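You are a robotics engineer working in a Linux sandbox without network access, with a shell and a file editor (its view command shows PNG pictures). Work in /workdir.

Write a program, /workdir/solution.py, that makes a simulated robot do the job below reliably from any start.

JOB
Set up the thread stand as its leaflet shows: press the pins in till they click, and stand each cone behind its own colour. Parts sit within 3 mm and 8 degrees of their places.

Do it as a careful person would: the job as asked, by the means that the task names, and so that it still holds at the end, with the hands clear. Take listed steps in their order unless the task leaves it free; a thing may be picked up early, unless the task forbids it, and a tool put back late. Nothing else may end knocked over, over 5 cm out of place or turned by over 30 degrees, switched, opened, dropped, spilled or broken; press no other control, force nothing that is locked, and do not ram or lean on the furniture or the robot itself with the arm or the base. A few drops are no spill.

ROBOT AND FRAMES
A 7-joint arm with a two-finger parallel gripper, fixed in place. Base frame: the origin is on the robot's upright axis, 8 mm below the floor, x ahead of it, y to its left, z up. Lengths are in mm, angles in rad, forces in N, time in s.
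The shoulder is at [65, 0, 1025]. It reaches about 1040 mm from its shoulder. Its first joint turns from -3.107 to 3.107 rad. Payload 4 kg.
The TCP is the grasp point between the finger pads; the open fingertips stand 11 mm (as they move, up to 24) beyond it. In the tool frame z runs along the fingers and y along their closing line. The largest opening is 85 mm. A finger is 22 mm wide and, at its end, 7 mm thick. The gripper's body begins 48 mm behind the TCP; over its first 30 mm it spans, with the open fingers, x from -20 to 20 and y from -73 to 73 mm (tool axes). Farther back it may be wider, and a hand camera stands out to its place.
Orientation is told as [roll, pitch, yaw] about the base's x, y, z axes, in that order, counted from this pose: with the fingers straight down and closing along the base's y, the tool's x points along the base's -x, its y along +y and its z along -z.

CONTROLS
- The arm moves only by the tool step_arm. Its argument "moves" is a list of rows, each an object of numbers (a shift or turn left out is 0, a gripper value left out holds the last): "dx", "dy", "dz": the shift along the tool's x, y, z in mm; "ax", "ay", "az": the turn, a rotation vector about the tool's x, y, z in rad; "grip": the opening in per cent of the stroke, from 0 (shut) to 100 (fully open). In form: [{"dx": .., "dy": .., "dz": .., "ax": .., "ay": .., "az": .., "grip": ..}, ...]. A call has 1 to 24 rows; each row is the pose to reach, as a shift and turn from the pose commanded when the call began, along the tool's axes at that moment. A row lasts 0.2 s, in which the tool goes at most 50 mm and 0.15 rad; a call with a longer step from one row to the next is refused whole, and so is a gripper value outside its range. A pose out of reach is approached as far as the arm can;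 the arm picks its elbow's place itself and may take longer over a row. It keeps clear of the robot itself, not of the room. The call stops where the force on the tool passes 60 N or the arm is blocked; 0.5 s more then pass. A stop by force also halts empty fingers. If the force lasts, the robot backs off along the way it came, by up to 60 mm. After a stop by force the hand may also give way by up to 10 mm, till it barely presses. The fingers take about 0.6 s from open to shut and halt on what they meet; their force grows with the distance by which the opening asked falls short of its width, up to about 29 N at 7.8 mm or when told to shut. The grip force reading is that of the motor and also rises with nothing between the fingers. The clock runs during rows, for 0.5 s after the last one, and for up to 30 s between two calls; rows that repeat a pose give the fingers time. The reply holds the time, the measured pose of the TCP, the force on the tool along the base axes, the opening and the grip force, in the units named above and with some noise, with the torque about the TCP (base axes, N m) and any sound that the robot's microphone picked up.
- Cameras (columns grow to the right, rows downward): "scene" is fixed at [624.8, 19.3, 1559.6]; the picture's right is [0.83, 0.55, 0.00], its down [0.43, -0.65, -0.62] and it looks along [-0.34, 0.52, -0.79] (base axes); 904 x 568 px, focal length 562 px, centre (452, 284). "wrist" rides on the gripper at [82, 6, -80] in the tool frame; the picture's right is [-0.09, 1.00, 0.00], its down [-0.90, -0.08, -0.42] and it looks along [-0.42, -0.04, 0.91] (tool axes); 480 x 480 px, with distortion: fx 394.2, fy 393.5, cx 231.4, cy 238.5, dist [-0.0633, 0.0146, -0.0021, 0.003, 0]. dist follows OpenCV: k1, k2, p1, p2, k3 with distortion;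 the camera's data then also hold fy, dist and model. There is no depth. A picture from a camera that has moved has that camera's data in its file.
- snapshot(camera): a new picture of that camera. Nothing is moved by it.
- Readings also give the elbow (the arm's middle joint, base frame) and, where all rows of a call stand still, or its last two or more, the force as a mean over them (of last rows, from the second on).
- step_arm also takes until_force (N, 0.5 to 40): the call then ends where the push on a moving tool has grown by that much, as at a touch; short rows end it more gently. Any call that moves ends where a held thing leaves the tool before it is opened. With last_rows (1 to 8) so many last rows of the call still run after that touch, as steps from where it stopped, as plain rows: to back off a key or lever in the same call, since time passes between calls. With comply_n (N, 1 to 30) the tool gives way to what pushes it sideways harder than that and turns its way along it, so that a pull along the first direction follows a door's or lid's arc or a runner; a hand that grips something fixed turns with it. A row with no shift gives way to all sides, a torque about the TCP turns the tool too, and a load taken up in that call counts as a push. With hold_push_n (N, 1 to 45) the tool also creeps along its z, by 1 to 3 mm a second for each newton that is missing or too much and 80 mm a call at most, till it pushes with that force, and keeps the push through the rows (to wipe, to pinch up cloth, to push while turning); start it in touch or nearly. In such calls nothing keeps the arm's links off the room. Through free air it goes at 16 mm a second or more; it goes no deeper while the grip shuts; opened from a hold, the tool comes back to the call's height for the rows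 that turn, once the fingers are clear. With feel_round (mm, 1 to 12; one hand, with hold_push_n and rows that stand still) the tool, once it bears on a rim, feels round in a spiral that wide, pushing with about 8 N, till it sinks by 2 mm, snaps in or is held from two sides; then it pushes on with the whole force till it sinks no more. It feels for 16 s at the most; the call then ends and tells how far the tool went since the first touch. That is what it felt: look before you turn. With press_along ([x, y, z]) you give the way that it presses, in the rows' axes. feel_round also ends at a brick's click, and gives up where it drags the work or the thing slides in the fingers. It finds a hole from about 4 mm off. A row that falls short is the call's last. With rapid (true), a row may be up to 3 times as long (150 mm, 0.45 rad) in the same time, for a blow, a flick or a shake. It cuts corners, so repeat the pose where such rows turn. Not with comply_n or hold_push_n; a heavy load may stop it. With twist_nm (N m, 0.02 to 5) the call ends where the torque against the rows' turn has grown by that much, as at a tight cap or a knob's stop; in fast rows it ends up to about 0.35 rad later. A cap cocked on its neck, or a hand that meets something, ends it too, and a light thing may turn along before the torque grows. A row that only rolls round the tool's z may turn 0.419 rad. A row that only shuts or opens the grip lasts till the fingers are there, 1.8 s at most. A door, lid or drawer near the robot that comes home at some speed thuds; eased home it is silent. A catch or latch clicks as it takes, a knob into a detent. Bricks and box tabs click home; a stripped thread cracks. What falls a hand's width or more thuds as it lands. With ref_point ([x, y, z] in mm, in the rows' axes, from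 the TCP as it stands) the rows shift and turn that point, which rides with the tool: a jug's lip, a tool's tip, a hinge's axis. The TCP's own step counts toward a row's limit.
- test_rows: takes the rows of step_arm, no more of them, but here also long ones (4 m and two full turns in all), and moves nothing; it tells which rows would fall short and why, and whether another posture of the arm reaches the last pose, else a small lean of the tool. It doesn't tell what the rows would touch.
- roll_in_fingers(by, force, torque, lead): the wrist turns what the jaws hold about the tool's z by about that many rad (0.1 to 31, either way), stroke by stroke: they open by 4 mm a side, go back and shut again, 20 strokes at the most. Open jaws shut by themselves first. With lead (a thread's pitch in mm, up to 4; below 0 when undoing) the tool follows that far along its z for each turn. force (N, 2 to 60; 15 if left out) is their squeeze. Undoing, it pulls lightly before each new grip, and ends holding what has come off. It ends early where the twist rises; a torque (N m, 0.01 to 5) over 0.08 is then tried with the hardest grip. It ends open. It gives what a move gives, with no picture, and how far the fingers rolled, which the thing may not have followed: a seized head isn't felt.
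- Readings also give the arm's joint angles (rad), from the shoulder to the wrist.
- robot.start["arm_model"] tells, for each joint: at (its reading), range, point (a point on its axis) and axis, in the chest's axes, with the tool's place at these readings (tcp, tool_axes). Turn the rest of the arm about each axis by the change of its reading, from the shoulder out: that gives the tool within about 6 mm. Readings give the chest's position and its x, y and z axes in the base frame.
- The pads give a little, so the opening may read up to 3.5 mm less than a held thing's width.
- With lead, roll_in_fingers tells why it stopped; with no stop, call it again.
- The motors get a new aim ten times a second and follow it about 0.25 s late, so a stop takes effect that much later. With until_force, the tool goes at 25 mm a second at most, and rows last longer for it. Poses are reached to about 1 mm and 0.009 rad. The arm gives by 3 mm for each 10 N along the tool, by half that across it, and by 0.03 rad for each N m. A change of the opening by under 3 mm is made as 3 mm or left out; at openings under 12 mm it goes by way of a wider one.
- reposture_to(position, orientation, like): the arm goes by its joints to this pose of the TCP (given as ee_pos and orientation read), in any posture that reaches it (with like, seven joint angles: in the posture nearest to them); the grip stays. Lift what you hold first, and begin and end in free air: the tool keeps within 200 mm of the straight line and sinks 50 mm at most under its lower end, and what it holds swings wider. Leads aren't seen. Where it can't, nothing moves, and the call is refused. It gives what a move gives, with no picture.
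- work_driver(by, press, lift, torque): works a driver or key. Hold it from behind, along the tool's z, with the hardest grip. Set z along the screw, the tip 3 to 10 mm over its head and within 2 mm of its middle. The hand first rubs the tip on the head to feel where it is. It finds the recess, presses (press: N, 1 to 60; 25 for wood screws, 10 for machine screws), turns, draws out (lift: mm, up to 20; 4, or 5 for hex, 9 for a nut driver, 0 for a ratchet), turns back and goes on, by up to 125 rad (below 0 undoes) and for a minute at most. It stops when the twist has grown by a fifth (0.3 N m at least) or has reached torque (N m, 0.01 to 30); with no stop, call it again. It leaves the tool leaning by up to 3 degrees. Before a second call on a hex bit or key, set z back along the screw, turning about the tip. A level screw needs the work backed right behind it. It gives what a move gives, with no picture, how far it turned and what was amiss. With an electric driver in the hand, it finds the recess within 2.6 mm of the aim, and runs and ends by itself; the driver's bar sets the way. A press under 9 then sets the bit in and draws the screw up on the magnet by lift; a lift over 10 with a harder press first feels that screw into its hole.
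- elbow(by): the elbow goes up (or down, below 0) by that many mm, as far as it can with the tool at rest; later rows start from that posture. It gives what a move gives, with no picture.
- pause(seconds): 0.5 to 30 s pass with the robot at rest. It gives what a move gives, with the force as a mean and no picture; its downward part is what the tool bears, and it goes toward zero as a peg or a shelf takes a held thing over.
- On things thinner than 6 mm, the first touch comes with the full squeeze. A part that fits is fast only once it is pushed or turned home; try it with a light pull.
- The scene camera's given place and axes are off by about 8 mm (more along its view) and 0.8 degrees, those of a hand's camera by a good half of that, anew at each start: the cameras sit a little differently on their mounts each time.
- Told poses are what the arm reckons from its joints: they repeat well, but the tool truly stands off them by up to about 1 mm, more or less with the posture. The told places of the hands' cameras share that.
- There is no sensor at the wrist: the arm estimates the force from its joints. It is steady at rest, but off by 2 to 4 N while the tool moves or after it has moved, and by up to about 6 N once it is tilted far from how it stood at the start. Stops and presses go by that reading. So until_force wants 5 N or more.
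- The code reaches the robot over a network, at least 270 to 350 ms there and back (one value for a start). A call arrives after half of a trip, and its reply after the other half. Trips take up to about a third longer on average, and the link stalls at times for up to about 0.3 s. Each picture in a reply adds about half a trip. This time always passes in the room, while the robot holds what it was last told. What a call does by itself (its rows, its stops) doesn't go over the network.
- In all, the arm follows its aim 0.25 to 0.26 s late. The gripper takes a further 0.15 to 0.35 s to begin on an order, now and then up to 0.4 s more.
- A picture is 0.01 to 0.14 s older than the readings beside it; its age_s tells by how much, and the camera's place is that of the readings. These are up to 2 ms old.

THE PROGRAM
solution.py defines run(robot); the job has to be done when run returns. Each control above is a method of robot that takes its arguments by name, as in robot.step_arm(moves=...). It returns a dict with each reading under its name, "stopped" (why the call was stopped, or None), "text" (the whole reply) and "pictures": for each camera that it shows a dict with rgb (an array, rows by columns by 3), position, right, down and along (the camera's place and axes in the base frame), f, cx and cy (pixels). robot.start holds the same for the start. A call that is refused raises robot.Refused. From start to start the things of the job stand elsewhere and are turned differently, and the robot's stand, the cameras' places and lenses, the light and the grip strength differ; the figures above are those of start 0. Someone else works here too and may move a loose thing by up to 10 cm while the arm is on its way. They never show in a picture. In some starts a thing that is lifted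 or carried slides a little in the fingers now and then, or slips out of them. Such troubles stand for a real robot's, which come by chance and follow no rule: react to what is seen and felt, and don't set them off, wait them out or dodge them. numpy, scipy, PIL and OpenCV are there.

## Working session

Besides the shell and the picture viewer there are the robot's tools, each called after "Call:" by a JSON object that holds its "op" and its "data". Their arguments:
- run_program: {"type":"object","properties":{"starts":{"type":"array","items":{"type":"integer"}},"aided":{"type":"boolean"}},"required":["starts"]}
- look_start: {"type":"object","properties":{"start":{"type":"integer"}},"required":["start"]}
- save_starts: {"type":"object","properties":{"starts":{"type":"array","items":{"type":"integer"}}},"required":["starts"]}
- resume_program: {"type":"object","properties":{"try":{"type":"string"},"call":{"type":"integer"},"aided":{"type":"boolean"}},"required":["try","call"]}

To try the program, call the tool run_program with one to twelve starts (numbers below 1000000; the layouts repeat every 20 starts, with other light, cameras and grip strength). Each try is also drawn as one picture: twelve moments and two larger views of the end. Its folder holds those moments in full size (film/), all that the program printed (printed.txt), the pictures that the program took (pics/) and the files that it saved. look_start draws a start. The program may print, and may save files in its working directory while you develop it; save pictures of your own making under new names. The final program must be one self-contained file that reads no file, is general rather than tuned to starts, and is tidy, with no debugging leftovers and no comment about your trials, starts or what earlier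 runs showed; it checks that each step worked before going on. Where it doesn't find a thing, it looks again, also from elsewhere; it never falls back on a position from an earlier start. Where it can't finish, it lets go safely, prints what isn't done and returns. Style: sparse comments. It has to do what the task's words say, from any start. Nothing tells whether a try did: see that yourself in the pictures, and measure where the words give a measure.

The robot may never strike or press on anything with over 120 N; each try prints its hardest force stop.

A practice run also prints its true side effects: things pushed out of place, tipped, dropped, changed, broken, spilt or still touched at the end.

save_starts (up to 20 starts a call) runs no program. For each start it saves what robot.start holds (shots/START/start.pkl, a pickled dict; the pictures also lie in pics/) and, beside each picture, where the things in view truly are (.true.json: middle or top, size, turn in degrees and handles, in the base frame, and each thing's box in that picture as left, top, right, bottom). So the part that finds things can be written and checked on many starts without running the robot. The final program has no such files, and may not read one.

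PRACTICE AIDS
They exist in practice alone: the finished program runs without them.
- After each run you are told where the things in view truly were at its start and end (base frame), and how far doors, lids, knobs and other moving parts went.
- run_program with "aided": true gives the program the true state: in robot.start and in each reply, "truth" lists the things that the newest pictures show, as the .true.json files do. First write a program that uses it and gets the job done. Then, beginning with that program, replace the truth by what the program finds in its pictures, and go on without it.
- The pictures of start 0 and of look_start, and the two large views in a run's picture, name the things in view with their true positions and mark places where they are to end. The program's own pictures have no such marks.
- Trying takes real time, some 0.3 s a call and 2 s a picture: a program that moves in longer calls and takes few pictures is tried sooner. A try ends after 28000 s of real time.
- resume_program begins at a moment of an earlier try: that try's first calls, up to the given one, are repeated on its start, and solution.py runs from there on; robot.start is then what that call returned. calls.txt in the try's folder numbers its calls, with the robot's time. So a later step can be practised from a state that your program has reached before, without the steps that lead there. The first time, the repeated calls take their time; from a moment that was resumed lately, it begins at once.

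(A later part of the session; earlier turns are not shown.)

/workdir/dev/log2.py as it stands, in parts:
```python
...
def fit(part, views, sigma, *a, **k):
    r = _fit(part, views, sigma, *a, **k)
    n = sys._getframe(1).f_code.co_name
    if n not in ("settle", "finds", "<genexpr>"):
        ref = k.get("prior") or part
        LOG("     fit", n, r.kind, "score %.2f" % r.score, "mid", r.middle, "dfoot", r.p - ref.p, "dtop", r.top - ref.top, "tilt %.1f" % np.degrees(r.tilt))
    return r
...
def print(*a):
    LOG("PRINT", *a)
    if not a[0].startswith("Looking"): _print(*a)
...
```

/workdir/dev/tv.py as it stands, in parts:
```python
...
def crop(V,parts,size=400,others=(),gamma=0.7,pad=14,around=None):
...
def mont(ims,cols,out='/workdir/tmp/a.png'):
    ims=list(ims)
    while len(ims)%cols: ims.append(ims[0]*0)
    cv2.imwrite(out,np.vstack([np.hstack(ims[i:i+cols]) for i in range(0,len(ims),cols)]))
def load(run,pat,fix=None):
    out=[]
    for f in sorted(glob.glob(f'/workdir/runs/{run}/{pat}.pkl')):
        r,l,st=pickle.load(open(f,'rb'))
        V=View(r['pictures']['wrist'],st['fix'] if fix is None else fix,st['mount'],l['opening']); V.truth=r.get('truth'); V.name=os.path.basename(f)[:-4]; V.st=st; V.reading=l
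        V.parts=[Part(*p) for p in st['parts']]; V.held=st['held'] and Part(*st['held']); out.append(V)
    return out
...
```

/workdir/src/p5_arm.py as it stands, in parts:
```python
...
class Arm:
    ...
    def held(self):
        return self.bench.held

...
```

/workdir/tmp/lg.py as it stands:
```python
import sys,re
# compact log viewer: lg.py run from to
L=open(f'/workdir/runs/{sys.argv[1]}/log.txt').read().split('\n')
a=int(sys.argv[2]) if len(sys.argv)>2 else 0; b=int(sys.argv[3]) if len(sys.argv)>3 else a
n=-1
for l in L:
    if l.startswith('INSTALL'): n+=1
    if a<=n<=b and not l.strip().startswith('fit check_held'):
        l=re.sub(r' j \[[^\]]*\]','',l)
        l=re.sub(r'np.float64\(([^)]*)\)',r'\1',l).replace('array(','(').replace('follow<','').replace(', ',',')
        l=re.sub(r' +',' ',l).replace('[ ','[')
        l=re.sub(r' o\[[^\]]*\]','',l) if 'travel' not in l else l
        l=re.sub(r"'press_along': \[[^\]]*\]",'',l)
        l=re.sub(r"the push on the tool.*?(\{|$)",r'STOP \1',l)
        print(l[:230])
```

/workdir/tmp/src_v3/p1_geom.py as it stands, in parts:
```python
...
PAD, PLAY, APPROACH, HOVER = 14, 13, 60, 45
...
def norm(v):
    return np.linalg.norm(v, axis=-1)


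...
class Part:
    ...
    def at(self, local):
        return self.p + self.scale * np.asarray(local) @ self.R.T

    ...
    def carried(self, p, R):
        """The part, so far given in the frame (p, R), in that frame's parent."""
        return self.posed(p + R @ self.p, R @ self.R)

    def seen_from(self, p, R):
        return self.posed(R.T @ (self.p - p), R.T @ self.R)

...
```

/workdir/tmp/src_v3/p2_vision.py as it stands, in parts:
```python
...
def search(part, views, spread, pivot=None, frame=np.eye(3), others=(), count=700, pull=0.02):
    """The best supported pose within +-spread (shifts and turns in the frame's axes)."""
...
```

View /workdir/runs/031_start315/film.png

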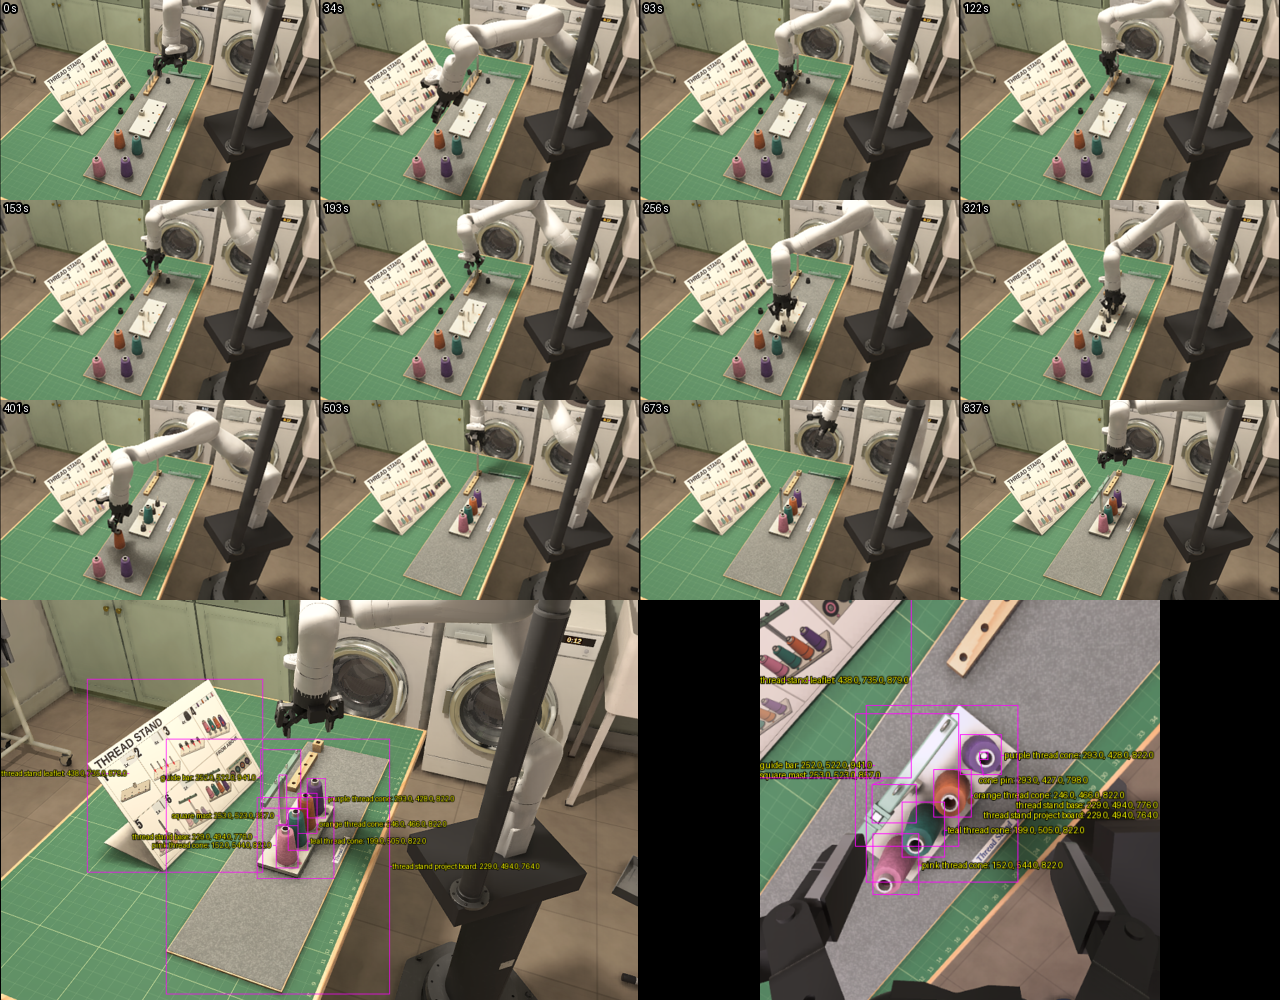

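```bash
cd /workdir && ls runs/031_start315/*.pkl | sed 's/.*\///' | tr '\n' ' ' | cut -c1-1800; python tmp/lg.py 031_start315 15 17 | grep -v "fit check_held\|fit by_eye\|fit detail\|travel<look\|go<travel\|_sweep" | cut -c1-200 | head -40; cat > /tmp/a.py <<'EOF'
exec(open('/workdir/dev/tv.py').read())
run='031_start315'
ims=[]
V48=load(run,'v048*')[0]; bar=[p for p in V48.parts if p.kind=='bar'][0]
for pat in ('v011*','v012*','v048*','v049*','v057*','v058*','v068*','v069*'):
    V=load(run,pat)[0]
    b=[p for p in V.parts if p.kind=='bar']
    ims.append(crop(V,[bar],480,around=bar.skin))
mont(ims,4)
EOF
python /tmp/a.py
```

```text
v000_sight_plate.pkl v001_measure_plate.pkl v002_measure_plate.pkl v003_measure_plate.pkl v004_measure_plate.pkl v005_measure_plate.pkl v006_sweep.pkl v007_sweep.pkl v008_sweep.pkl v009_sweep.pkl v010_sweep.pkl v011_sweep.pkl v012_sweep.pkl v013_check_loose.pkl v014_line_up.pkl v015_check_loose.pkl v016_line_up.pkl v017_check_loose.pkl v018_line_up.pkl v019_check_loose.pkl v020_line_up.pkl v021_check_loose.pkl v022_line_up.pkl v023_install.pkl v024_check_loose.pkl v025_line_up.pkl v026_install.pkl v027_check_loose.pkl v028_line_up.pkl v029_install.pkl v030_check_loose.pkl v031_line_up.pkl v032_install.pkl v033_check_loose.pkl v034_line_up.pkl v035_install.pkl v036_check_loose.pkl v037_line_up.pkl v038_install.pkl v039_check_loose.pkl v040_line_up.pkl v041_install.pkl v042_check_loose.pkl v043_line_up.pkl v044_install.pkl v045_check_loose.pkl v046_line_up.pkl v047_install.pkl v048_check_loose.pkl v049_check_loose.pkl v050_sweep.pkl v051_sweep.pkl v052_sweep.pkl v053_sweep.pkl v054_sweep.pkl v055_sweep.pkl v056_sweep.pkl v057_inspect.pkl v058_inspect.pkl v059_inspect.pkl v060_check_loose.pkl v061_sweep.pkl v062_sweep.pkl v063_sweep.pkl v064_sweep.pkl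 v065_sweep.pkl v066_sweep.pkl v067_sweep.pkl v068_inspect.pkl v069_inspect.pkl v070_inspect.pkl v071_sweep.pkl v072_sweep.pkl v073_sweep.pkl v074_sweep.pkl v075_sweep.pkl v076_sweep.pkl v077_sweep.pkl v078_check_loose.pkl v079_line_up.pkl v080_install.pkl v081_sweep.pkl v082_sweep.pkl 
INSTALL bar 0 cpu 185
 PLAN REST NONE bar [514.36 185.46 753. ] s0.56 tilt 13 axis [-0.19 0.13 0.97] [448.38 -65.09 -1.07]
PRINT Looking again: the hand cannot get at the bar.
 rise<back_off 6 t759.6 p[521.0,167.6,1023.0] e[-0.48 0.05 0.43] F[1.9,-1.7,-1.1] w85.1 
 travel<back_off 3 t761.1 p[521.8,167.3,1053.4] o[-0.002,-0.002,2.14] e[0.47 -0.26 0.7 ] F[1.2,-1.1,-1.0] w85.1 
 fit check_plate plate score 0.69 mid [229.85 494.61 775.33] dfoot [-0.04 -0.07 -0. ] dtop [-0.04 -0.07 -0. ] tilt 0.0
 MISSING []
INSTALL bar 0 cpu 227
 PLAN cost 8.98 w 13.0/28.0 toolz [0. -0. -1.] uv [446.98 -65.36 -0.48] 
 travel<approach 22 t794.7 p[477.2,136.1,840.0] o[0.003,-0.002,-2.197] e[0.28 -0.66 -0.5 ] F[1.3,-0.8,-0.6] w27.7 
 travel<approach 1 t795.9 p[477.2,136.1,840.6] o[0.003,0.0,-2.197] e[0.28 -0.66 0.1 ] F[1.2,-0.8,-0.7] w27.7 
v078_check_loose
 fit check_loose bar score 0.73 mid [513.08 185.88 753.65] dfoot [-0.11 -0.2 0.11] dtop [-0.11 -0.2 0.11] tilt 0.3
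 go<pick 2 t797.8 p[476.5,136.5,832.8] e[-0.33 -0.04 0.2 ] F[1.5,-0.8,-0.1] w27.7 
 touch<pick<install 15 {'until_force': 8} t801.7 p[477.1,136.8,780.4] e[0.05 0.41 -0.2 ] F[0.8,-0.8,-1.2] w27.7 
 grip<pick<install 3 t803.7 p[477.1,136.7,780.5] e[0.05 0.31 -0.1 ] F[0.9,-1.5,-1.4] w12.9 
 rise<pick 5 t805.7 p[477.0,136.5,826.1] e[0.14 -0.02 0.5 ] F[1.1,-0.7,-1.8] w12.9 
 travel<line_up 21 t810.8 p[313.8,501.7,1022.9] o[0.005,0.003,-0.684] e[-0.08 0.77 -0.25] F[1.4,-0.9,-1.1] w12.9 
v079_line_up
 fit check_plate plate score 0.51 mid [229.75 494.35 775.33] dfoot [-0.1 -0.26 0. ] dtop [-0.1 -0.26 0. ] tilt 0.0
 fit line_up mast score 0.39 mid [252.73 522.48 856.95] dfoot [-0.04 -0.02 -0. ] dtop [0.27 0.61 -0.01] tilt 0.2
 go<insert 2 t813.6 p[299.4,484.1,1012.3] e[-0.15 -0.07 0.08] F[1.1,0.0,-1.0] w12.9 
 touch<insert<install 7 {'until_force': 8} t815.9 p[299.5,484.2,980.8] e[-0.05 0.03 -0.42] F[1.3,-0.3,-0.3] w12.9 
 touch<insert<install 7 {'until_force': 6} t818.1 p[299.7,484.2,969.0] e[0.15 0.03 -0.22] F[1.6,-0.8,-1.0] w12.9 
 touch<<genexpr><slide_on 7 {'until_force': 8} t820.4 p[299.7,483.6,961.5] e[0.35 -0.09 3.12] F[1.5,-0.3,3.8] w12.9 
 grip<release<insert 3 t822.5 p[299.8,484.0,961.5] e[0.45 0.31 3.12] F[1.1,-0.3,-0.5] w25.5 
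 rise<release 7 t824.8 p[299.3,483.3,1033.3] e[-0.05 -0.39 -0.08] F[0.8,0.2,-0.9] w25.5 
v080_install
 fit check_seated bar score 0.48 dmid [0.07 0.16 0.8 ] tilt 0.7
 grip<look<sweep 3 t832.1 p[182.7,516.9,1051.3] e[-0.11 0.19 -0.03] F[1.0,-0.9,-1.7] w84.7 
 fit check_plate plate score 0.67 mid [229.65 494.69 775.33] dfoot [-0.1 0.35 0. ] dtop [-0.1 0.35 0. ] tilt 0.0
 fit check_seated cone score 0.69 dmid [0.88 0.92 0.27] tilt 0.3
 fit check_seated cone score 0.67 dmid [0.64 0.89 0.29] tilt 0.3
 fit check_seated cone score 0.72 dmid [0.24 1.05 -0.02] tilt 0.2
 fit check_seated cone score 0.63 dmid [0.9 0.39 -0.05] tilt 0.5
 fit check_seated bar score 0.55 dmid [0.44 -0.24 -0.63] tilt 1.6
PRINT The thread stand is set up.
```

View /workdir/tmp/a.png

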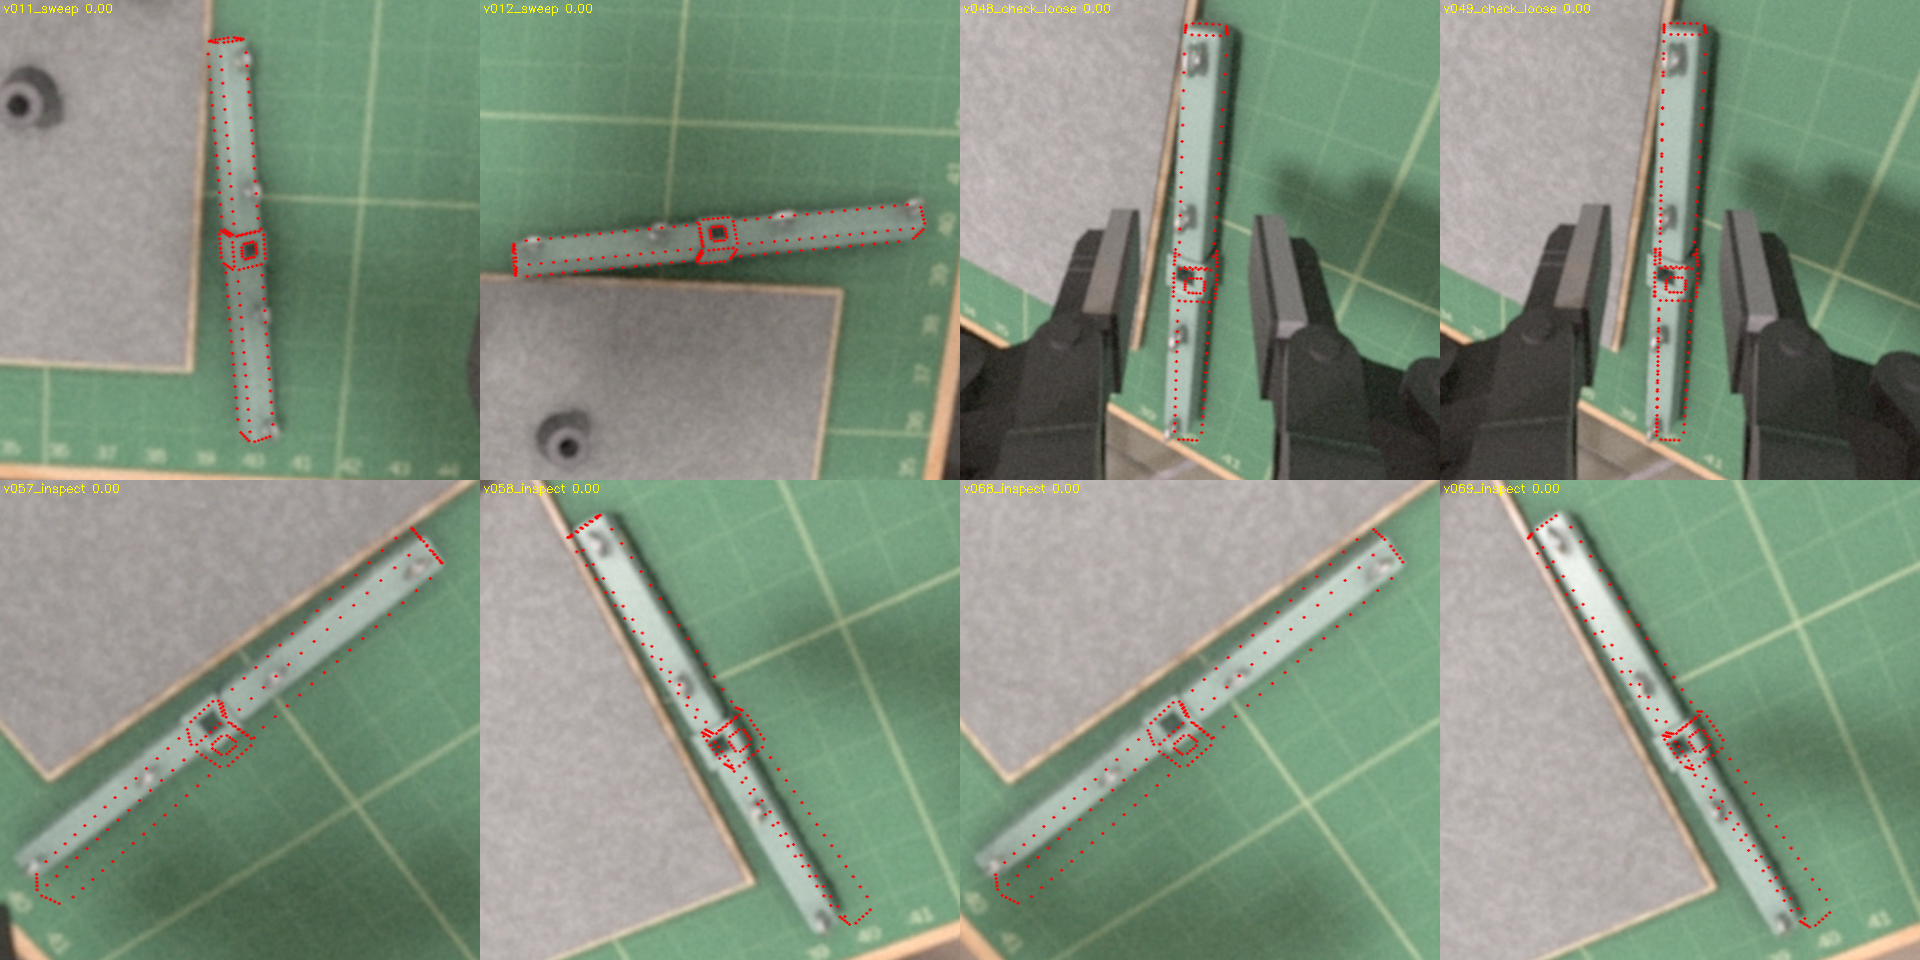

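```bash
cd /workdir && python tmp/lg.py 031_start314 5 9 | grep -v "fit check_held holder score [0-9.]* mid\|fit by_eye\|fit detail\|travel<look\|go<travel\|_sweep\|_inspect\|fit candid\|grip<look" | cut -c1-200 | head -90
```

```text
INSTALL holder 1 cpu 115
 PLAN cost 2.83 w 24.6/39.6 toolz [-0.6 0.3 -0.74] uv [346.79 -165.4 6.69] REST holder [392.64 347.84 772.85] s0.38 tilt 26 axis [0.34 -0.27 0.9 ]
 travel<approach 17 t318.4 p[440.4,186.0,837.3] o[0.002,-0.735,2.682] e[0.51 -0.41 -0.03] F[-0.4,0.6,-0.7] w39.5 
v034_check_loose
 fit check_loose holder score 0.23 mid [434.11 188.79 758.22] dfoot [2.99 -2.28 -0.18] dtop [3.25 -1.74 -0.12] tilt 91.0
 PLAN cost 2.85 w 24.6/39.6 toolz [-0.61 0.28 -0.74] uv [350.74 -165. 6.53] REST holder [392.64 347.84 772.85] s0.23 tilt 26 axis [0.34 -0.27 0.9 ]
 travel<approach 2 t322.9 p[443.1,184.6,837.7] o[0.002,-0.735,2.7] e[-0. 0.02 0.37] F[-0.4,0.5,-0.4] w39.5 
v035_check_loose
 fit check_loose holder score 0.24 mid [433.16 189.3 758.21] dfoot [-1.08 0.22 -0.3 ] dtop [-0.82 0.79 0.29] tilt 89.8
 go<pick 2 t324.8 p[442.6,185.8,829.8] e[0.74 0.36 0.27] F[0.5,-1.2,0.1] w39.5 
 touch<pick<install 15 {'until_force': 8} t328.6 p[442.5,185.8,777.5] e[0.63 0.35 -0.03] F[-0.1,0.1,-0.1] w39.5 
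 grip<pick<install 3 t330.5 p[442.5,185.7,777.5] e[0.63 0.25 -0.03] F[-0.2,-0.4,-0.5] w29.1 
 rise<pick 5 t332.5 p[442.4,185.4,822.6] e[0.53 -0.04 0.07] F[-0.6,-0.4,0.0] w29.1 
v036_set_down
 HOLD SLID fit check_held holder score 0.20 [-5.57 -0. 30.34] -> [-5.54 -0.27 22.33] axis [0.76 0. -0.66] -> [0.79 -0. -0.62] None
 travel<set_down 13 t336.6 p[383.7,354.8,828.0] o[0.0,0.455,2.468] e[-0.2 0.37 0.29] F[1.3,-0.9,1.0] w29.1 
 touch<set_down<install 15 {'until_force': 6} t339.5 p[384.4,353.6,787.1] e[0.52 -0.85 0. ] F[2.3,-0.4,0.6] w29.1 stopped in row 10: the force on the tool changed by as much as was asked; the commande
 grip<release<set_down 3 t341.4 p[384.5,354.3,787.1] e[0.62 -0.15 0. ] F[2.8,-0.3,0.7] w42.1 
 rise<release 7 t343.6 p[384.3,354.7,862.7] e[0.48 0.33 0.6 ] F[0.2,0.1,0.0] w42.1 
 INSPECT holder [386.78 352.53 766.14] s0.23 tilt 0 axis [-0. -0. 1.] => holder [388.28 352.32 766.08] s0.09 tilt 0 axis [-0. 0. 1.] None
INSTALL holder 1 cpu 122
 PLAN cost 0.84 w 24.6/39.6 toolz [0. 0. -1.] uv [203.37 -59.17 14.93] 
 travel<approach 7 t369.0 p[388.2,352.2,840.3] o[0.0,0.0,2.468] e[-0.05 -0.08 -0.72] F[-1.0,0.1,0.3] w39.5 
v040_check_loose
 fit check_loose holder score 0.08 mid [388.31 355.47 766.09] dfoot [0.03 3.15 0.01] dtop [0.02 3.15 0.01] tilt 0.1
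PRINT Looking again: the holder is not where it was.
 rise<back_off 5 t371.4 p[388.7,352.5,901.3] e[0.48 0.26 0.5 ] F[-0.3,-2.4,0.6] w39.5 
 travel<back_off 3 t372.9 p[388.3,352.1,930.9] o[0.0,0.0,2.468] e[-0.06 -0.21 -0.05] F[1.3,1.5,-1.1] w39.5 
 fit check_plate plate score 0.82 mid [274.33 514.05 773.63] dfoot [0.44 0.25 -0. ] dtop [0.44 0.25 -0. ] tilt 0.0
 MISSING ['holder']
 INSPECT holder [411.26 332.86 764.46] s0.61 tilt 97 axis [-0.72 -0.69 -0.11] => holder [411.28 332.83 764.39] s0.54 tilt 97 axis [-0.72 -0.68 -0.12] None
 FOUND holder [411.28 332.83 764.39] s0.54 tilt 97 axis [-0.72 -0.68 -0.12]
INSTALL holder 1 cpu 150
 PLAN cost 0.60 w 24.6/39.6 toolz [-0. 0. -1.] uv [235.56 -60.09 13.13] REST holder [392.64 347.84 766.38] s0.54 tilt 97 axis [-0.78 0.62 -0.12]
 travel<approach 17 t475.2 p[410.6,332.2,838.5] o[0.0,0.0,-2.382] e[-0.27 -0.24 0.17] F[0.4,0.6,-1.6] w40.0 
v051_check_loose
 fit check_loose holder score 0.44 mid [410.45 332.63 764.3 ] dfoot [-0.8 -0.22 -0.1 ] dtop [-0.86 -0.17 -0.08] tilt 96.7
 go<pick 2 t477.0 p[409.9,331.9,830.2] e[-0.16 -0.35 -0.04] F[0.0,0.1,-0.1] w40.0 
 touch<pick<install 15 {'until_force': 8} t480.9 p[410.3,332.2,778.3] e[0.25 -0.06 0.06] F[0.5,-0.8,0.3] w40.0 
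 grip<pick<install 3 t482.8 p[410.4,332.3,778.7] e[0.35 0.04 0.46] F[0.6,-1.2,0.9] w26.8 
 rise<pick 5 t484.6 p[410.6,332.1,823.6] e[0.55 -0.15 0.36] F[-0.4,-0.7,-0.9] w26.8 
v052_set_down
 HOLD fit check_held holder score 0.59 [14.21 0. 12.76] -> [13.7 0.36 12.37] axis [-0.99 0. 0.12] -> [-0.99 -0. 0.13] None
 travel<set_down 15 t489.1 p[392.6,348.1,825.1] o[0.004,0.0,2.468] e[0.18 0.08 -0.67] F[1.5,-0.2,1.1] w26.8 
 touch<set_down<install 15 {'until_force': 6} t492.9 p[393.2,348.3,778.7] e[0.78 0.28 -0. ] F[0.8,-1.2,1.9] w26.8 stopped in row 15: the force on the tool changed by as much as was asked; the commande
 grip<release<set_down 3 t494.8 p[392.5,348.3,778.6] e[0.08 0.28 -0.1 ] F[1.3,-0.2,1.3] w39.5 
 rise<release 6 t496.8 p[392.3,348.1,853.4] e[-0.12 0.08 -0.3 ] F[-0.7,0.6,1.2] w39.5 
 INSPECT holder [392.64 347.84 764.38] s0.54 tilt 97 axis [-0.78 0.62 -0.12] => holder [393.92 347.42 764.44] s0.57 tilt 97 axis [-0.77 0.63 -0.11] None
INSTALL holder 1 cpu 199
 PLAN cost 2.96 w 24.6/39.6 toolz [0.31 -0.26 -0.91] uv [211.35 -59.5 13.18] REST holder [392.64 347.84 772.85] s0.57 tilt 26 axis [0.34 -0.27 0.9 ]
 travel<approach 8 t523.0 p[388.9,351.8,839.1] o[0.002,0.419,2.452] e[-0.19 0.41 -0.49] F[1.5,-0.7,1.4] w40.0 
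v056_check_loose
 fit check_loose holder score 0.52 mid [393.81 347.13 764.31] dfoot [-0.05 -0.23 -0.25] dtop [-0.17 -0.33 -0.02] tilt 96.1
 go<pick 2 t524.9 p[388.8,351.5,832.0] e[-0.27 0.48 0.5 ] F[0.1,-1.3,0.4] w40.0 
 touch<pick<install 15 {'until_force': 8} t528.7 p[389.3,351.0,779.2] e[0.24 -0.01 -0.3 ] F[1.7,-0.1,0.2] w40.0 
 grip<pick<install 3 t530.5 p[389.3,351.0,779.4] e[0.24 -0.01 -0.1 ] F[1.7,-0.3,0.5] w27.6 
 rise<pick 5 t532.4 p[389.3,351.8,825.2] e[0.23 0.78 0.7 ] F[-1.2,-1.1,-1.0] w27.6 
v057_set_down
 HOLD fit check_held holder score 0.44 [12.83 0. 20.4 ] -> [12.19 0.39 20.34] axis [-0.95 -0. -0.3 ] -> [-0.95 -0. -0.3 ] None
 travel<set_down 15 t538.8 p[398.3,336.3,827.9] o[0.164,-0.825,1.793] e[0.37 -0.31 -0.4 ] F[-1.5,1.4,-0.9] w27.6 
 touch<set_down<install 15 {'until_force': 6} t542.5 p[397.8,336.9,781.8] e[-0.15 0.3 0. ] F[-0.6,0.4,1.1] w27.6 stopped in row 14: the force on the tool changed by as much as was asked; the commanded
 grip<release<set_down 3 t544.3 p[397.6,337.1,781.8] e[-0.35 0.5 0. ] F[-0.6,0.3,1.0] w41.1 
 rise<release 7 t546.7 p[405.6,339.2,856.4] e[-0.24 -0.24 0.07] F[0.3,-0.7,-2.6] w41.1 
 INSPECT holder [393.47 340.38 766.14] s0.57 tilt 0 axis [0. -0. 1.] => holder [390.76 337.76 766.75] s0.57 tilt 0 axis [-0. -0. 1.] None
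INSTALL holder 1 cpu 203
 PLAN cost 0.74 w 25.5/40.5 toolz [0. 0. -1.] uv [215.16 -69.66 15.65] 
 travel<approach 7 t572.9 p[390.4,337.0,841.3] o[0.0,-0.001,2.466] e[-0.32 -0.7 -0.39] F[0.5,0.3,0.1] w40.8 
v061_check_loose
 fit check_loose holder score 0.52 mid [390.82 337.55 766.62] dfoot [0.06 -0.21 -0.13] dtop [0.05 -0.21 -0.13] tilt 0.1
 go<pick 2 t574.8 p[390.7,337.2,833.8] e[-0.07 -0.29 0.24] F[0.5,1.5,0.7] w40.8 
 touch<pick<install 15 {'until_force': 8} t578.7 p[391.0,338.1,781.8] e[0.19 0.56 0.24] F[0.0,0.7,-0.9] w40.8 
 grip<pick<install 3 t580.6 p[391.0,338.2,781.9] e[0.19 0.66 0.34] F[0.2,0.8,-0.5] w26.8 
 rise<pick 4 t582.2 p[390.8,337.7,827.5] e[0.03 0.21 0.94] F[-0.1,0.2,0.3] w26.8 
 travel<line_up 12 t585.6 p[241.7,524.0,910.5] o[0.0,-0.001,2.466] e[-0.7 0.05 -0.77] F[0.5,-1.9,1.2] w26.8 
v062_line_up
 HOLD fit check_held holder score 0.50 [0.32 0. 29.32] -> [-0.78 0.33 29.34] axis [-0. 0. -1.] -> [0.02 0. -1. ] None
 fit check_plate plate score 0.68 mid [273.91 514.01 773.63] dfoot [-0.42 -0.03 -0. ] dtop [-0.42 -0.03 -0. ] tilt 0.0
 fit line_up pin score 0.57 mid [242.13 523.97 795.16] dfoot [-0.06 0.11 0. ] dtop [-0.63 0.41 0. ] tilt 0.5
 go<insert 2 t587.6 p[242.2,523.8,896.6] e[-0.04 -0.45 -0.36] F[0.1,-0.3,-0.2] w26.8 
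 touch<insert<install 7 {'until_force': 8} t589.8 p[242.5,524.1,865.6] e[0.26 -0.15 -0.36] F[1.4,-1.9,0.4] w26.8 
 touch<insert<install 7 {'until_force': 6} t592.1 p[242.3,524.2,854.3] e[0.06 -0.05 0.34] F[-0.2,-0.8,0.5] w26.8 
 touch<<genexpr><slide_on 16 {'until_force': 8} t596.5 p[242.6,524.1,798.6] e[0.05 0.17 -0. ] F[0.2,-1.4,0.9] w26.8 stopped in row 16: the force on the tool changed by as much as was asked; the comman
 grip<release<insert 3 t598.4 p[242.6,524.1,798.6] e[0.05 0.17 -0. ] F[0.2,-1.0,0.3] w39.5 
 rise<release 6 t600.5 p[242.5,523.8,874.0] e[-0.07 -0.16 0.4 ] F[1.1,-0.3,0.1] w39.5 
v063_install
 fit check_seated holder score 0.61 dmid [0.92 0.21 0.17] tilt 1.6
```

```bash
cd /workdir && python tmp/lg.py 030_start300 12 12 | grep -v "fit check_held mast score [0-9.]* mid\|go<travel\|go<insert\|until_force': 8} t.*w11.[0-9] $" | cut -c1-200 | head -60
```

```text
INSTALL mast 0 cpu 107
 PLAN cost 0.13 w 10.8/25.8 toolz [0.12 -0.06 -0.99] uv [398.04 66.94 92.99] 
 travel<approach 18 t476.8 p[586.5,346.6,959.0] o[-0.002,0.141,2.653] e[0.08 -0.42 0.2 ] F[-1.2,-0.6,-0.9] w25.6 
v045_check_loose
 fit check_loose mast score 0.58 mid [588.23 346.32 841.36] dfoot [-0.08 0.22 0.01] dtop [0.17 0.03 0.01] tilt 0.1
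 go<pick 2 t478.5 p[586.6,347.4,951.2] e[0.04 0.31 0.39] F[-1.9,1.2,-0.1] w25.6 
 touch<pick<install 15 {'until_force': 8} t482.3 p[586.1,347.0,898.7] e[-0.49 -0.14 -0.11] F[-0.6,0.2,-0.7] w25.6 
 grip<pick<install 3 t484.3 p[586.1,347.0,899.1] e[-0.49 -0.14 0.29] F[-0.6,0.3,-0.4] w11.2 
 rise<pick 5 t486.1 p[586.6,346.8,944.1] e[0.04 -0.29 0.29] F[-1.9,0.9,-2.1] w11.2 
 travel<line_up 20 t491.0 p[322.7,570.2,989.4] o[-0.004,0.136,-2.354] e[0.99 0.12 0.61] F[-2.3,0.2,-2.2] w11.2 
v046_line_up
 HOLD SLID fit check_held mast score 0.52 [-17.25 0. 142.95] -> [-20.46 0.06 141.49] axis [0.14 -0. -0.99] -> [0.16 0. -0.99] None
 fit check_plate plate score 0.72 mid [282.22 561.54 776.45] dfoot [-0.03 -0. -0. ] dtop [-0.03 -0. -0. ] tilt 0.0
 touch<insert<install 7 {'until_force': 6} t497.3 p[306.5,586.4,941.5] e[0.44 0.7 0. ] F[-0.9,1.5,1.0] w11.2 stopped in row 6: the force on the tool changed by as much as was asked; the commanded pos 
 travel<line_up 9 t501.1 p[321.6,570.3,987.5] o[0.0,0.157,-2.355] e[-0.07 0.1 -0.27] F[-0.1,-0.3,-1.5] w11.2 
v047_line_up
 HOLD fit check_held mast score 0.52 [-20.46 0.06 141.49] -> [-20.76 0.25 141.52] axis [0.16 0. -0.99] -> [0.16 -0. -0.99] None
 fit check_plate plate score 0.73 mid [282.34 561.58 776.45] dfoot [0.12 0.04 0. ] dtop [0.12 0.04 0. ] tilt 0.0
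 touch<insert<install 7 {'until_force': 6} t507.3 p[306.2,586.4,941.5] e[-0.06 0.62 0. ] F[1.1,1.3,0.2] w11.2 stopped in row 6: the force on the tool changed by as much as was asked; the commanded pos
 travel<line_up 9 t511.2 p[321.9,570.2,987.6] o[-0.002,0.159,-2.355] e[0.1 -0.02 -0.17] F[-0.2,1.0,-0.7] w11.2 
v048_line_up
 HOLD fit check_held mast score 0.51 [-20.46 0.06 141.49] -> [-20.8 0.28 141.5 ] axis [0.16 0. -0.99] -> [0.16 -0. -0.99] None
 fit check_plate plate score 0.75 mid [282.19 561.55 776.45] dfoot [-0.15 -0.03 0. ] dtop [-0.15 -0.03 -0. ] tilt 0.0
 touch<insert<install 7 {'until_force': 6} t517.3 p[307.4,586.3,941.5] e[0.39 0.54 0. ] F[-0.9,0.0,-0.3] w11.2 stopped in row 6: the force on the tool changed by as much as was asked; the commanded po
 travel<line_up 9 t521.1 p[322.1,570.6,988.0] o[0.002,0.16,-2.353] e[0.45 0.39 0.23] F[-1.3,0.6,-1.7] w11.2 
v049_line_up
 HOLD SLID fit check_held mast score 0.61 [-20.46 0.06 141.49] -> [-17.81 0.01 144.5 ] axis [0.16 0. -0.99] -> [0.13 0. -0.99] None
 fit check_plate plate score 0.76 mid [282.05 561.6 776.45] dfoot [-0.14 0.05 0. ] dtop [-0.14 0.05 0. ] tilt 0.0
 touch<insert<install 7 {'until_force': 6} t527.8 p[307.6,588.2,941.3] e[0.36 0.49 0. ] F[-0.2,0.3,0.6] w11.2 stopped in row 7: the force on the tool changed by as much as was asked; the commanded pos
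 travel<line_up 9 t531.7 p[322.5,571.7,990.6] o[0.003,0.128,-2.354] e[-0.05 0.37 0.18] F[0.9,0.2,-1.5] w11.2 
v050_line_up
 HOLD fit check_held mast score 0.60 [-17.81 0.01 144.5 ] -> [-17.94 -0.01 144.72] axis [0.13 0. -0.99] -> [0.13 0. -0.99] None
 fit check_plate plate score 0.73 mid [282.12 561.65 776.45] dfoot [0.07 0.05 -0. ] dtop [0.07 0.05 -0. ] tilt 0.0
 touch<insert<install 7 {'until_force': 6} t538.0 p[307.0,587.6,936.0] e[0.55 0.05 0.39] F[-1.9,0.7,-1.6] w11.2 
 grip<release<insert 3 t542.5 p[307.0,587.6,913.9] e[0.18 0.31 0.26] F[-0.9,-0.2,-1.2] w24.8 
 rise<release 7 t544.7 p[306.5,587.3,989.4] e[-0.28 -0.02 0.76] F[-2.5,-0.4,-3.2] w24.4 
v051_install
 fit check_seated mast score 0.50 dmid [0.15 0.68 1.75] tilt 0.6
```

```bash
cd /workdir && grep -n "FOUND holder\|INSPECT\|MISSING" runs/031_start314/log.txt | head -12 | cut -c1-220; ls runs/031_start314/*.pkl | sed 's/.*\///;s/.pkl//' | tr '\n' ' ' | cut -c1-700; cat > /tmp/a.py <<'EOF'
exec(open('/workdir/dev/tv.py').read())
run='031_start314'
ims=[]
V=load(run,'v034*')[0]; h=min([p for p in V.parts if p.kind=='holder'],key=lambda p:norm(p.p-[430,190,757]))
print(h.middle,h.R[:,2])
for pat in ('v010*','v011*','v020*','v021*','v022*','v034*','v035*'):
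    V=load(run,pat)[0]
    ims.append(crop(V,[h],400,around=h.skin,gamma=0.55))
V=load(run,'v036*')[0]; g=V.held.carried(*V.tool); ims.append(crop(V,[g],400,gamma=0.55))
mont(ims,4)
EOF
python /tmp/a.py
```

```text
72:  FOUND holder [298.68 379.96 766.58] s0.80 tilt 0 axis [-0.  0.  1.]
73:  FOUND holder [457.35 564.08 758.93] s0.78 tilt 0 axis [-0. -0.  1.]
74:  FOUND holder [576.83 265.66 766.37] s0.72 tilt 0 axis [-0. -0.  1.]
141:  MISSING ['holder']
153:  INSPECT holder [430.89 189.58 756.99] s0.42 tilt 96 axis [ 0.92 -0.38 -0.11] => holder [430.99 190.81 758.37] s0.38 tilt 91 axis [ 0.9  -0.44 -0.02] None
154:  FOUND holder [430.99 190.81 758.37] s0.38 tilt 91 axis [ 0.9  -0.44 -0.02]
346:  INSPECT holder [386.78 352.53 766.14] s0.23 tilt 0 axis [-0. -0.  1.] => holder [388.28 352.32 766.08] s0.09 tilt 0 axis [-0.  0.  1.] None
376:  MISSING ['holder']
387:  INSPECT holder [411.26 332.86 764.46] s0.61 tilt 97 axis [-0.72 -0.69 -0.11] => holder [411.28 332.83 764.39] s0.54 tilt 97 axis [-0.72 -0.68 -0.12] None
388:  FOUND holder [411.28 332.83 764.39] s0.54 tilt 97 axis [-0.72 -0.68 -0.12]
420:  INSPECT holder [392.64 347.84 764.38] s0.54 tilt 97 axis [-0.78  0.62 -0.12] => holder [393.92 347.42 764.44] s0.57 tilt 97 axis [-0.77  0.63 -0.11] None
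451:  INSPECT holder [393.47 340.38 766.14] s0.57 tilt 0 axis [ 0. -0.  1.] => holder [390.76 337.76 766.75] s0.57 tilt 0 axis [-0. -0.  1.] None
v000_sight_plate v001_measure_plate v002_measure_plate v003_measure_plate v004_measure_plate v005_measure_plate v006_sweep v007_sweep v008_sweep v009_sweep v010_sweep v011_sweep v012_sweep v013_sweep v014_sweep v015_sweep v016_sweep v017_sweep v018_sweep v019_sweep v020_inspect v021_inspect v022_inspect v023_check_loose v024_line_up v025_check_loose v026_line_up v027_check_loose v028_line_up v029_check_loose v030_line_up v031_check_loose v032_line_up v033_install v034_check_loose v035_check_loose v036_set_down v037_inspect v038_inspect v039_inspect v040_check_loose v041_sweep v042_sweep v043_sweep v044_sweep v045_sweep v046_sweep v047_sweep v048_inspect v049_inspect v050_inspect v051_check_l
[430.99 190.81 758.37] [ 0.9  -0.44 -0.02]
```

View /workdir/tmp/a.png

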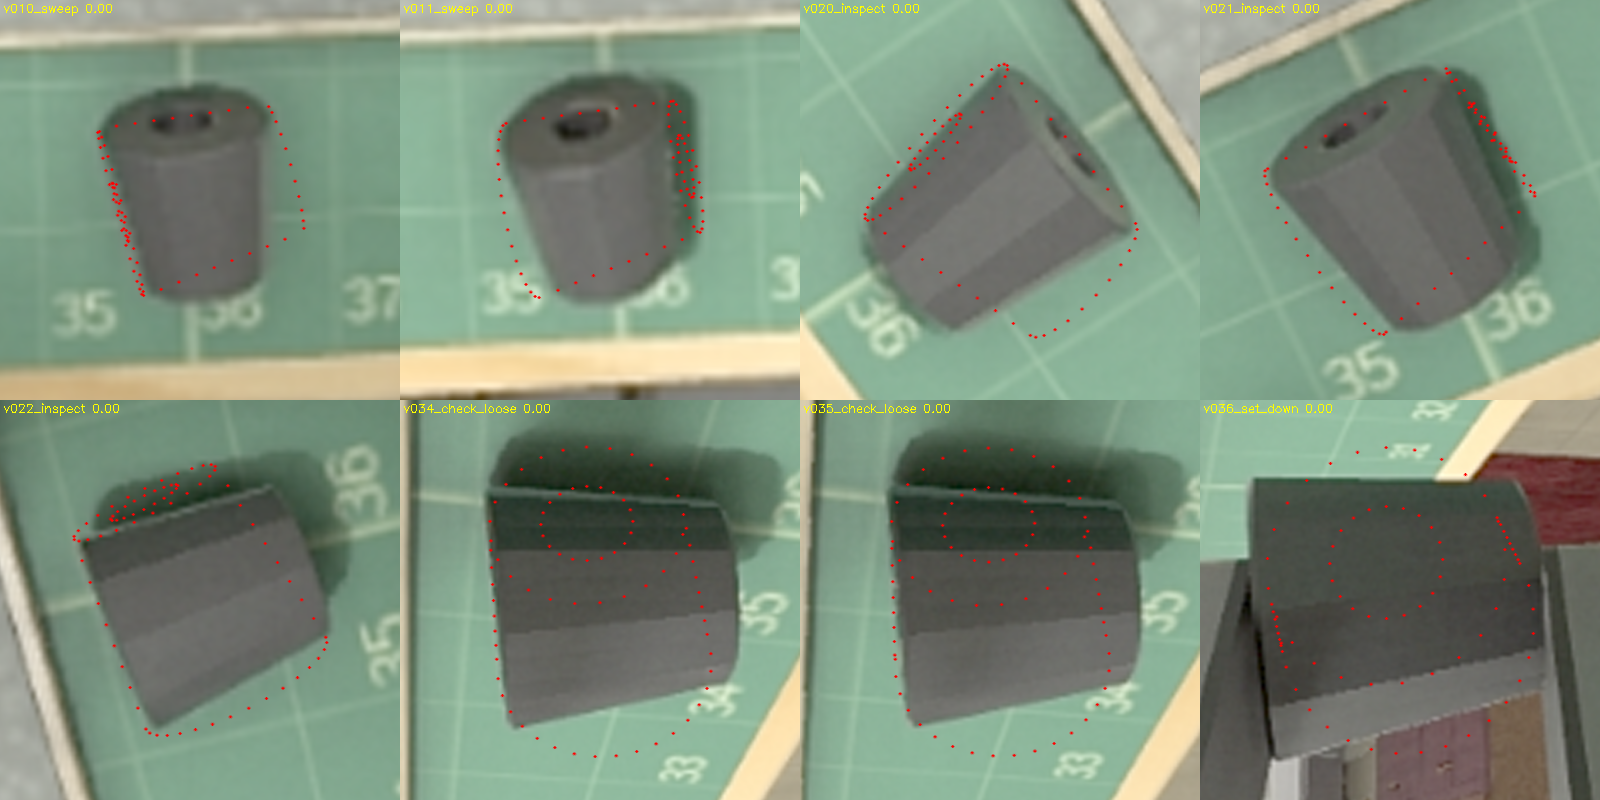

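```bash
cd /workdir && cat dev/t9.py | head -40; cat > /tmp/a.py <<'EOF'
exec(open('/workdir/dev/tv.py').read())
run='030_start300'
ims=[]
V0=load(run,'v046*')[0]
for pat in ('v046*','v047*','v049*'):
    V=load(run,pat)[0]; p,R=V.tool; part=V0.held.carried(p,R); pivot=p+PAD*R[:,2]
    kept=fit(part,[V],[0.8,0.5,0.4,0.005,0.015,0.005],pivot,R)
    ask=search(part,[V],[6,0,12,0,0.35,0],pivot,R,count=2500); ask=fit(ask,[V],[1,0.5,5,0.005,0.08,0.005],pivot,R,prior=part)
    near=search(part,[V],[2,0.7,4,0.005,0.03,0],pivot,R); near=fit(near,[V],[0.8,0.5,1.5,0.005,0.015,0.005],pivot,R)
    for n,q in (('kept',kept),('ask',ask),('near',near)):
        g=q.seen_from(p,R); print(pat,n,'%.2f'%q.score,g.p,g.R[:,2]); ims.append(crop(V,[q],400,around=q.at([[0,0,0],[0,0,90]]),pad=25))
mont(ims,3)
EOF
python /tmp/a.py
```

```text
from tv import *
def bench(s):
    P,bd,felt=pickle.load(open(f'/workdir/tmp/bench{s}.pkl','rb')); b=Bench(); P=[Part(*p) for p in P]; b.plate,b.rack=P[:2]; b.parts=P[2:]; b.backdrop=bd; b.felt=felt; b.unexplored=0; return b
class Rb: pass
def job(s,b):
    r=Rb(); r.start=pickle.load(open(f'/workdir/shots/{s}/start.pkl','rb')); j=Job(r); j.bench=j.arm.bench=j.eyes.bench=j.planner.bench=b
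    j.arm.pose=(b.rack.at([400,0,320]),attitude(0,.3,heading(b.rack.R[:,0])-1.57)); return j
def rebench(run,V):
    O=load(run,'v0[01]*sweep',V.st['fix'])[:7] or load(run,'v0[01]*overview',V.st['fix'])[:7]; b=Bench(); b.plate,b.rack=V.parts[:2]; b.parts=V.parts[2:]; b.felt=felt_colour(O,b); b.backdrop=backdrop(O,b); b.unexplored=0
    for p in b.parts:
        for k in range(len(KIT[p.kind].seats)):
            if norm(b.seat(p.kind,k).p-p.p)<2: p.seat=k
    return b,O
if __name__=='__main__':
 for s in sys.argv[1:]:
    b=bench(s); j=job(s,b); A=j.arm; t=time.time(); o=[]
    for kind,k in j.empty_seats():
        try:
            part=j.choose()[0] if kind!='cone' else min((p for p in b.loose() if p.kind==kind),key=lambda p:norm(p.p-A.shoulder)); seat=b.seat(kind,k)
            g,rest=j.planner.plan(part,seat)
        except Trouble as e: o.append(str(e)); continue
        r1=A.route(A.pose,backed(g.pose,60),g.opening); held=part.seen_from(*g.pose); b.parts.remove(part); gap=b.gaps([g.pose],g.opening)[0]
        c,p=j.planner.best_put(held,seat,g.width); r2=A.route(raised(g.pose,45),raised(p,KIT[kind].travel+45),g.width,held)
        o.append('%s L%.0f w%.0f g%.0f%s'%(kind[0],np.degrees(np.arctan2(held.R[0,2],-held.R[2,2])),g.width,gap,'' if r1 and r2 and not rest else 'XXX'))
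        seat.seat=k; b.parts.append(seat); A.pose=raised(p,75)
    print(s,'%.2f'%b.rack.scale,'|'.join(o),'%.0fs'%(time.time()-t))
 for s,pat in ((4,'v01[678]*'),(7,'v02[345]*')):
    Vs=load(f'015_start{s}',pat); b,O=rebench(f'015_start{s}',Vs[0]); j=job(s,b); t=time.time()
    F=finds('pin',Vs,b,NEAR,True,O); print([(f.middle.round(),round(f.score,2),f.lying) for f in F[:3]],time.time()-t)
    b.parts.append(F[0]); g,rest=j.planner.plan(F[0],b.seat('pin',3)); print(g.cost,g.width,g.pose[1][:,2],rest and rest.p,time.time()-t)
v046* kept 0.47 [-17.07   0.21 142.78] [ 0.14 -0.   -0.99]
v046* ask 0.52 [-20.46   0.06 141.49] [ 0.16  0.   -0.99]
v046* near 0.48 [-16.84   0.22 142.22] [ 0.14 -0.   -0.99]
v047* kept 0.50 [-17.11   0.3  142.81] [ 0.14 -0.   -0.99]
v047* ask 0.52 [-16.95   0.31 142.39] [ 0.14 -0.   -0.99]
v047* near 0.51 [-16.98   0.3  142.49] [ 0.14 -0.   -0.99]
v049* kept 0.48 [-17.1    0.46 142.79] [ 0.14 -0.   -0.99]
v049* ask 0.52 [-17.4    0.12 143.39] [ 0.13 -0.   -0.99]
v049* near 0.58 [-17.23  -0.08 142.86] [ 0.13  0.   -0.99]
```

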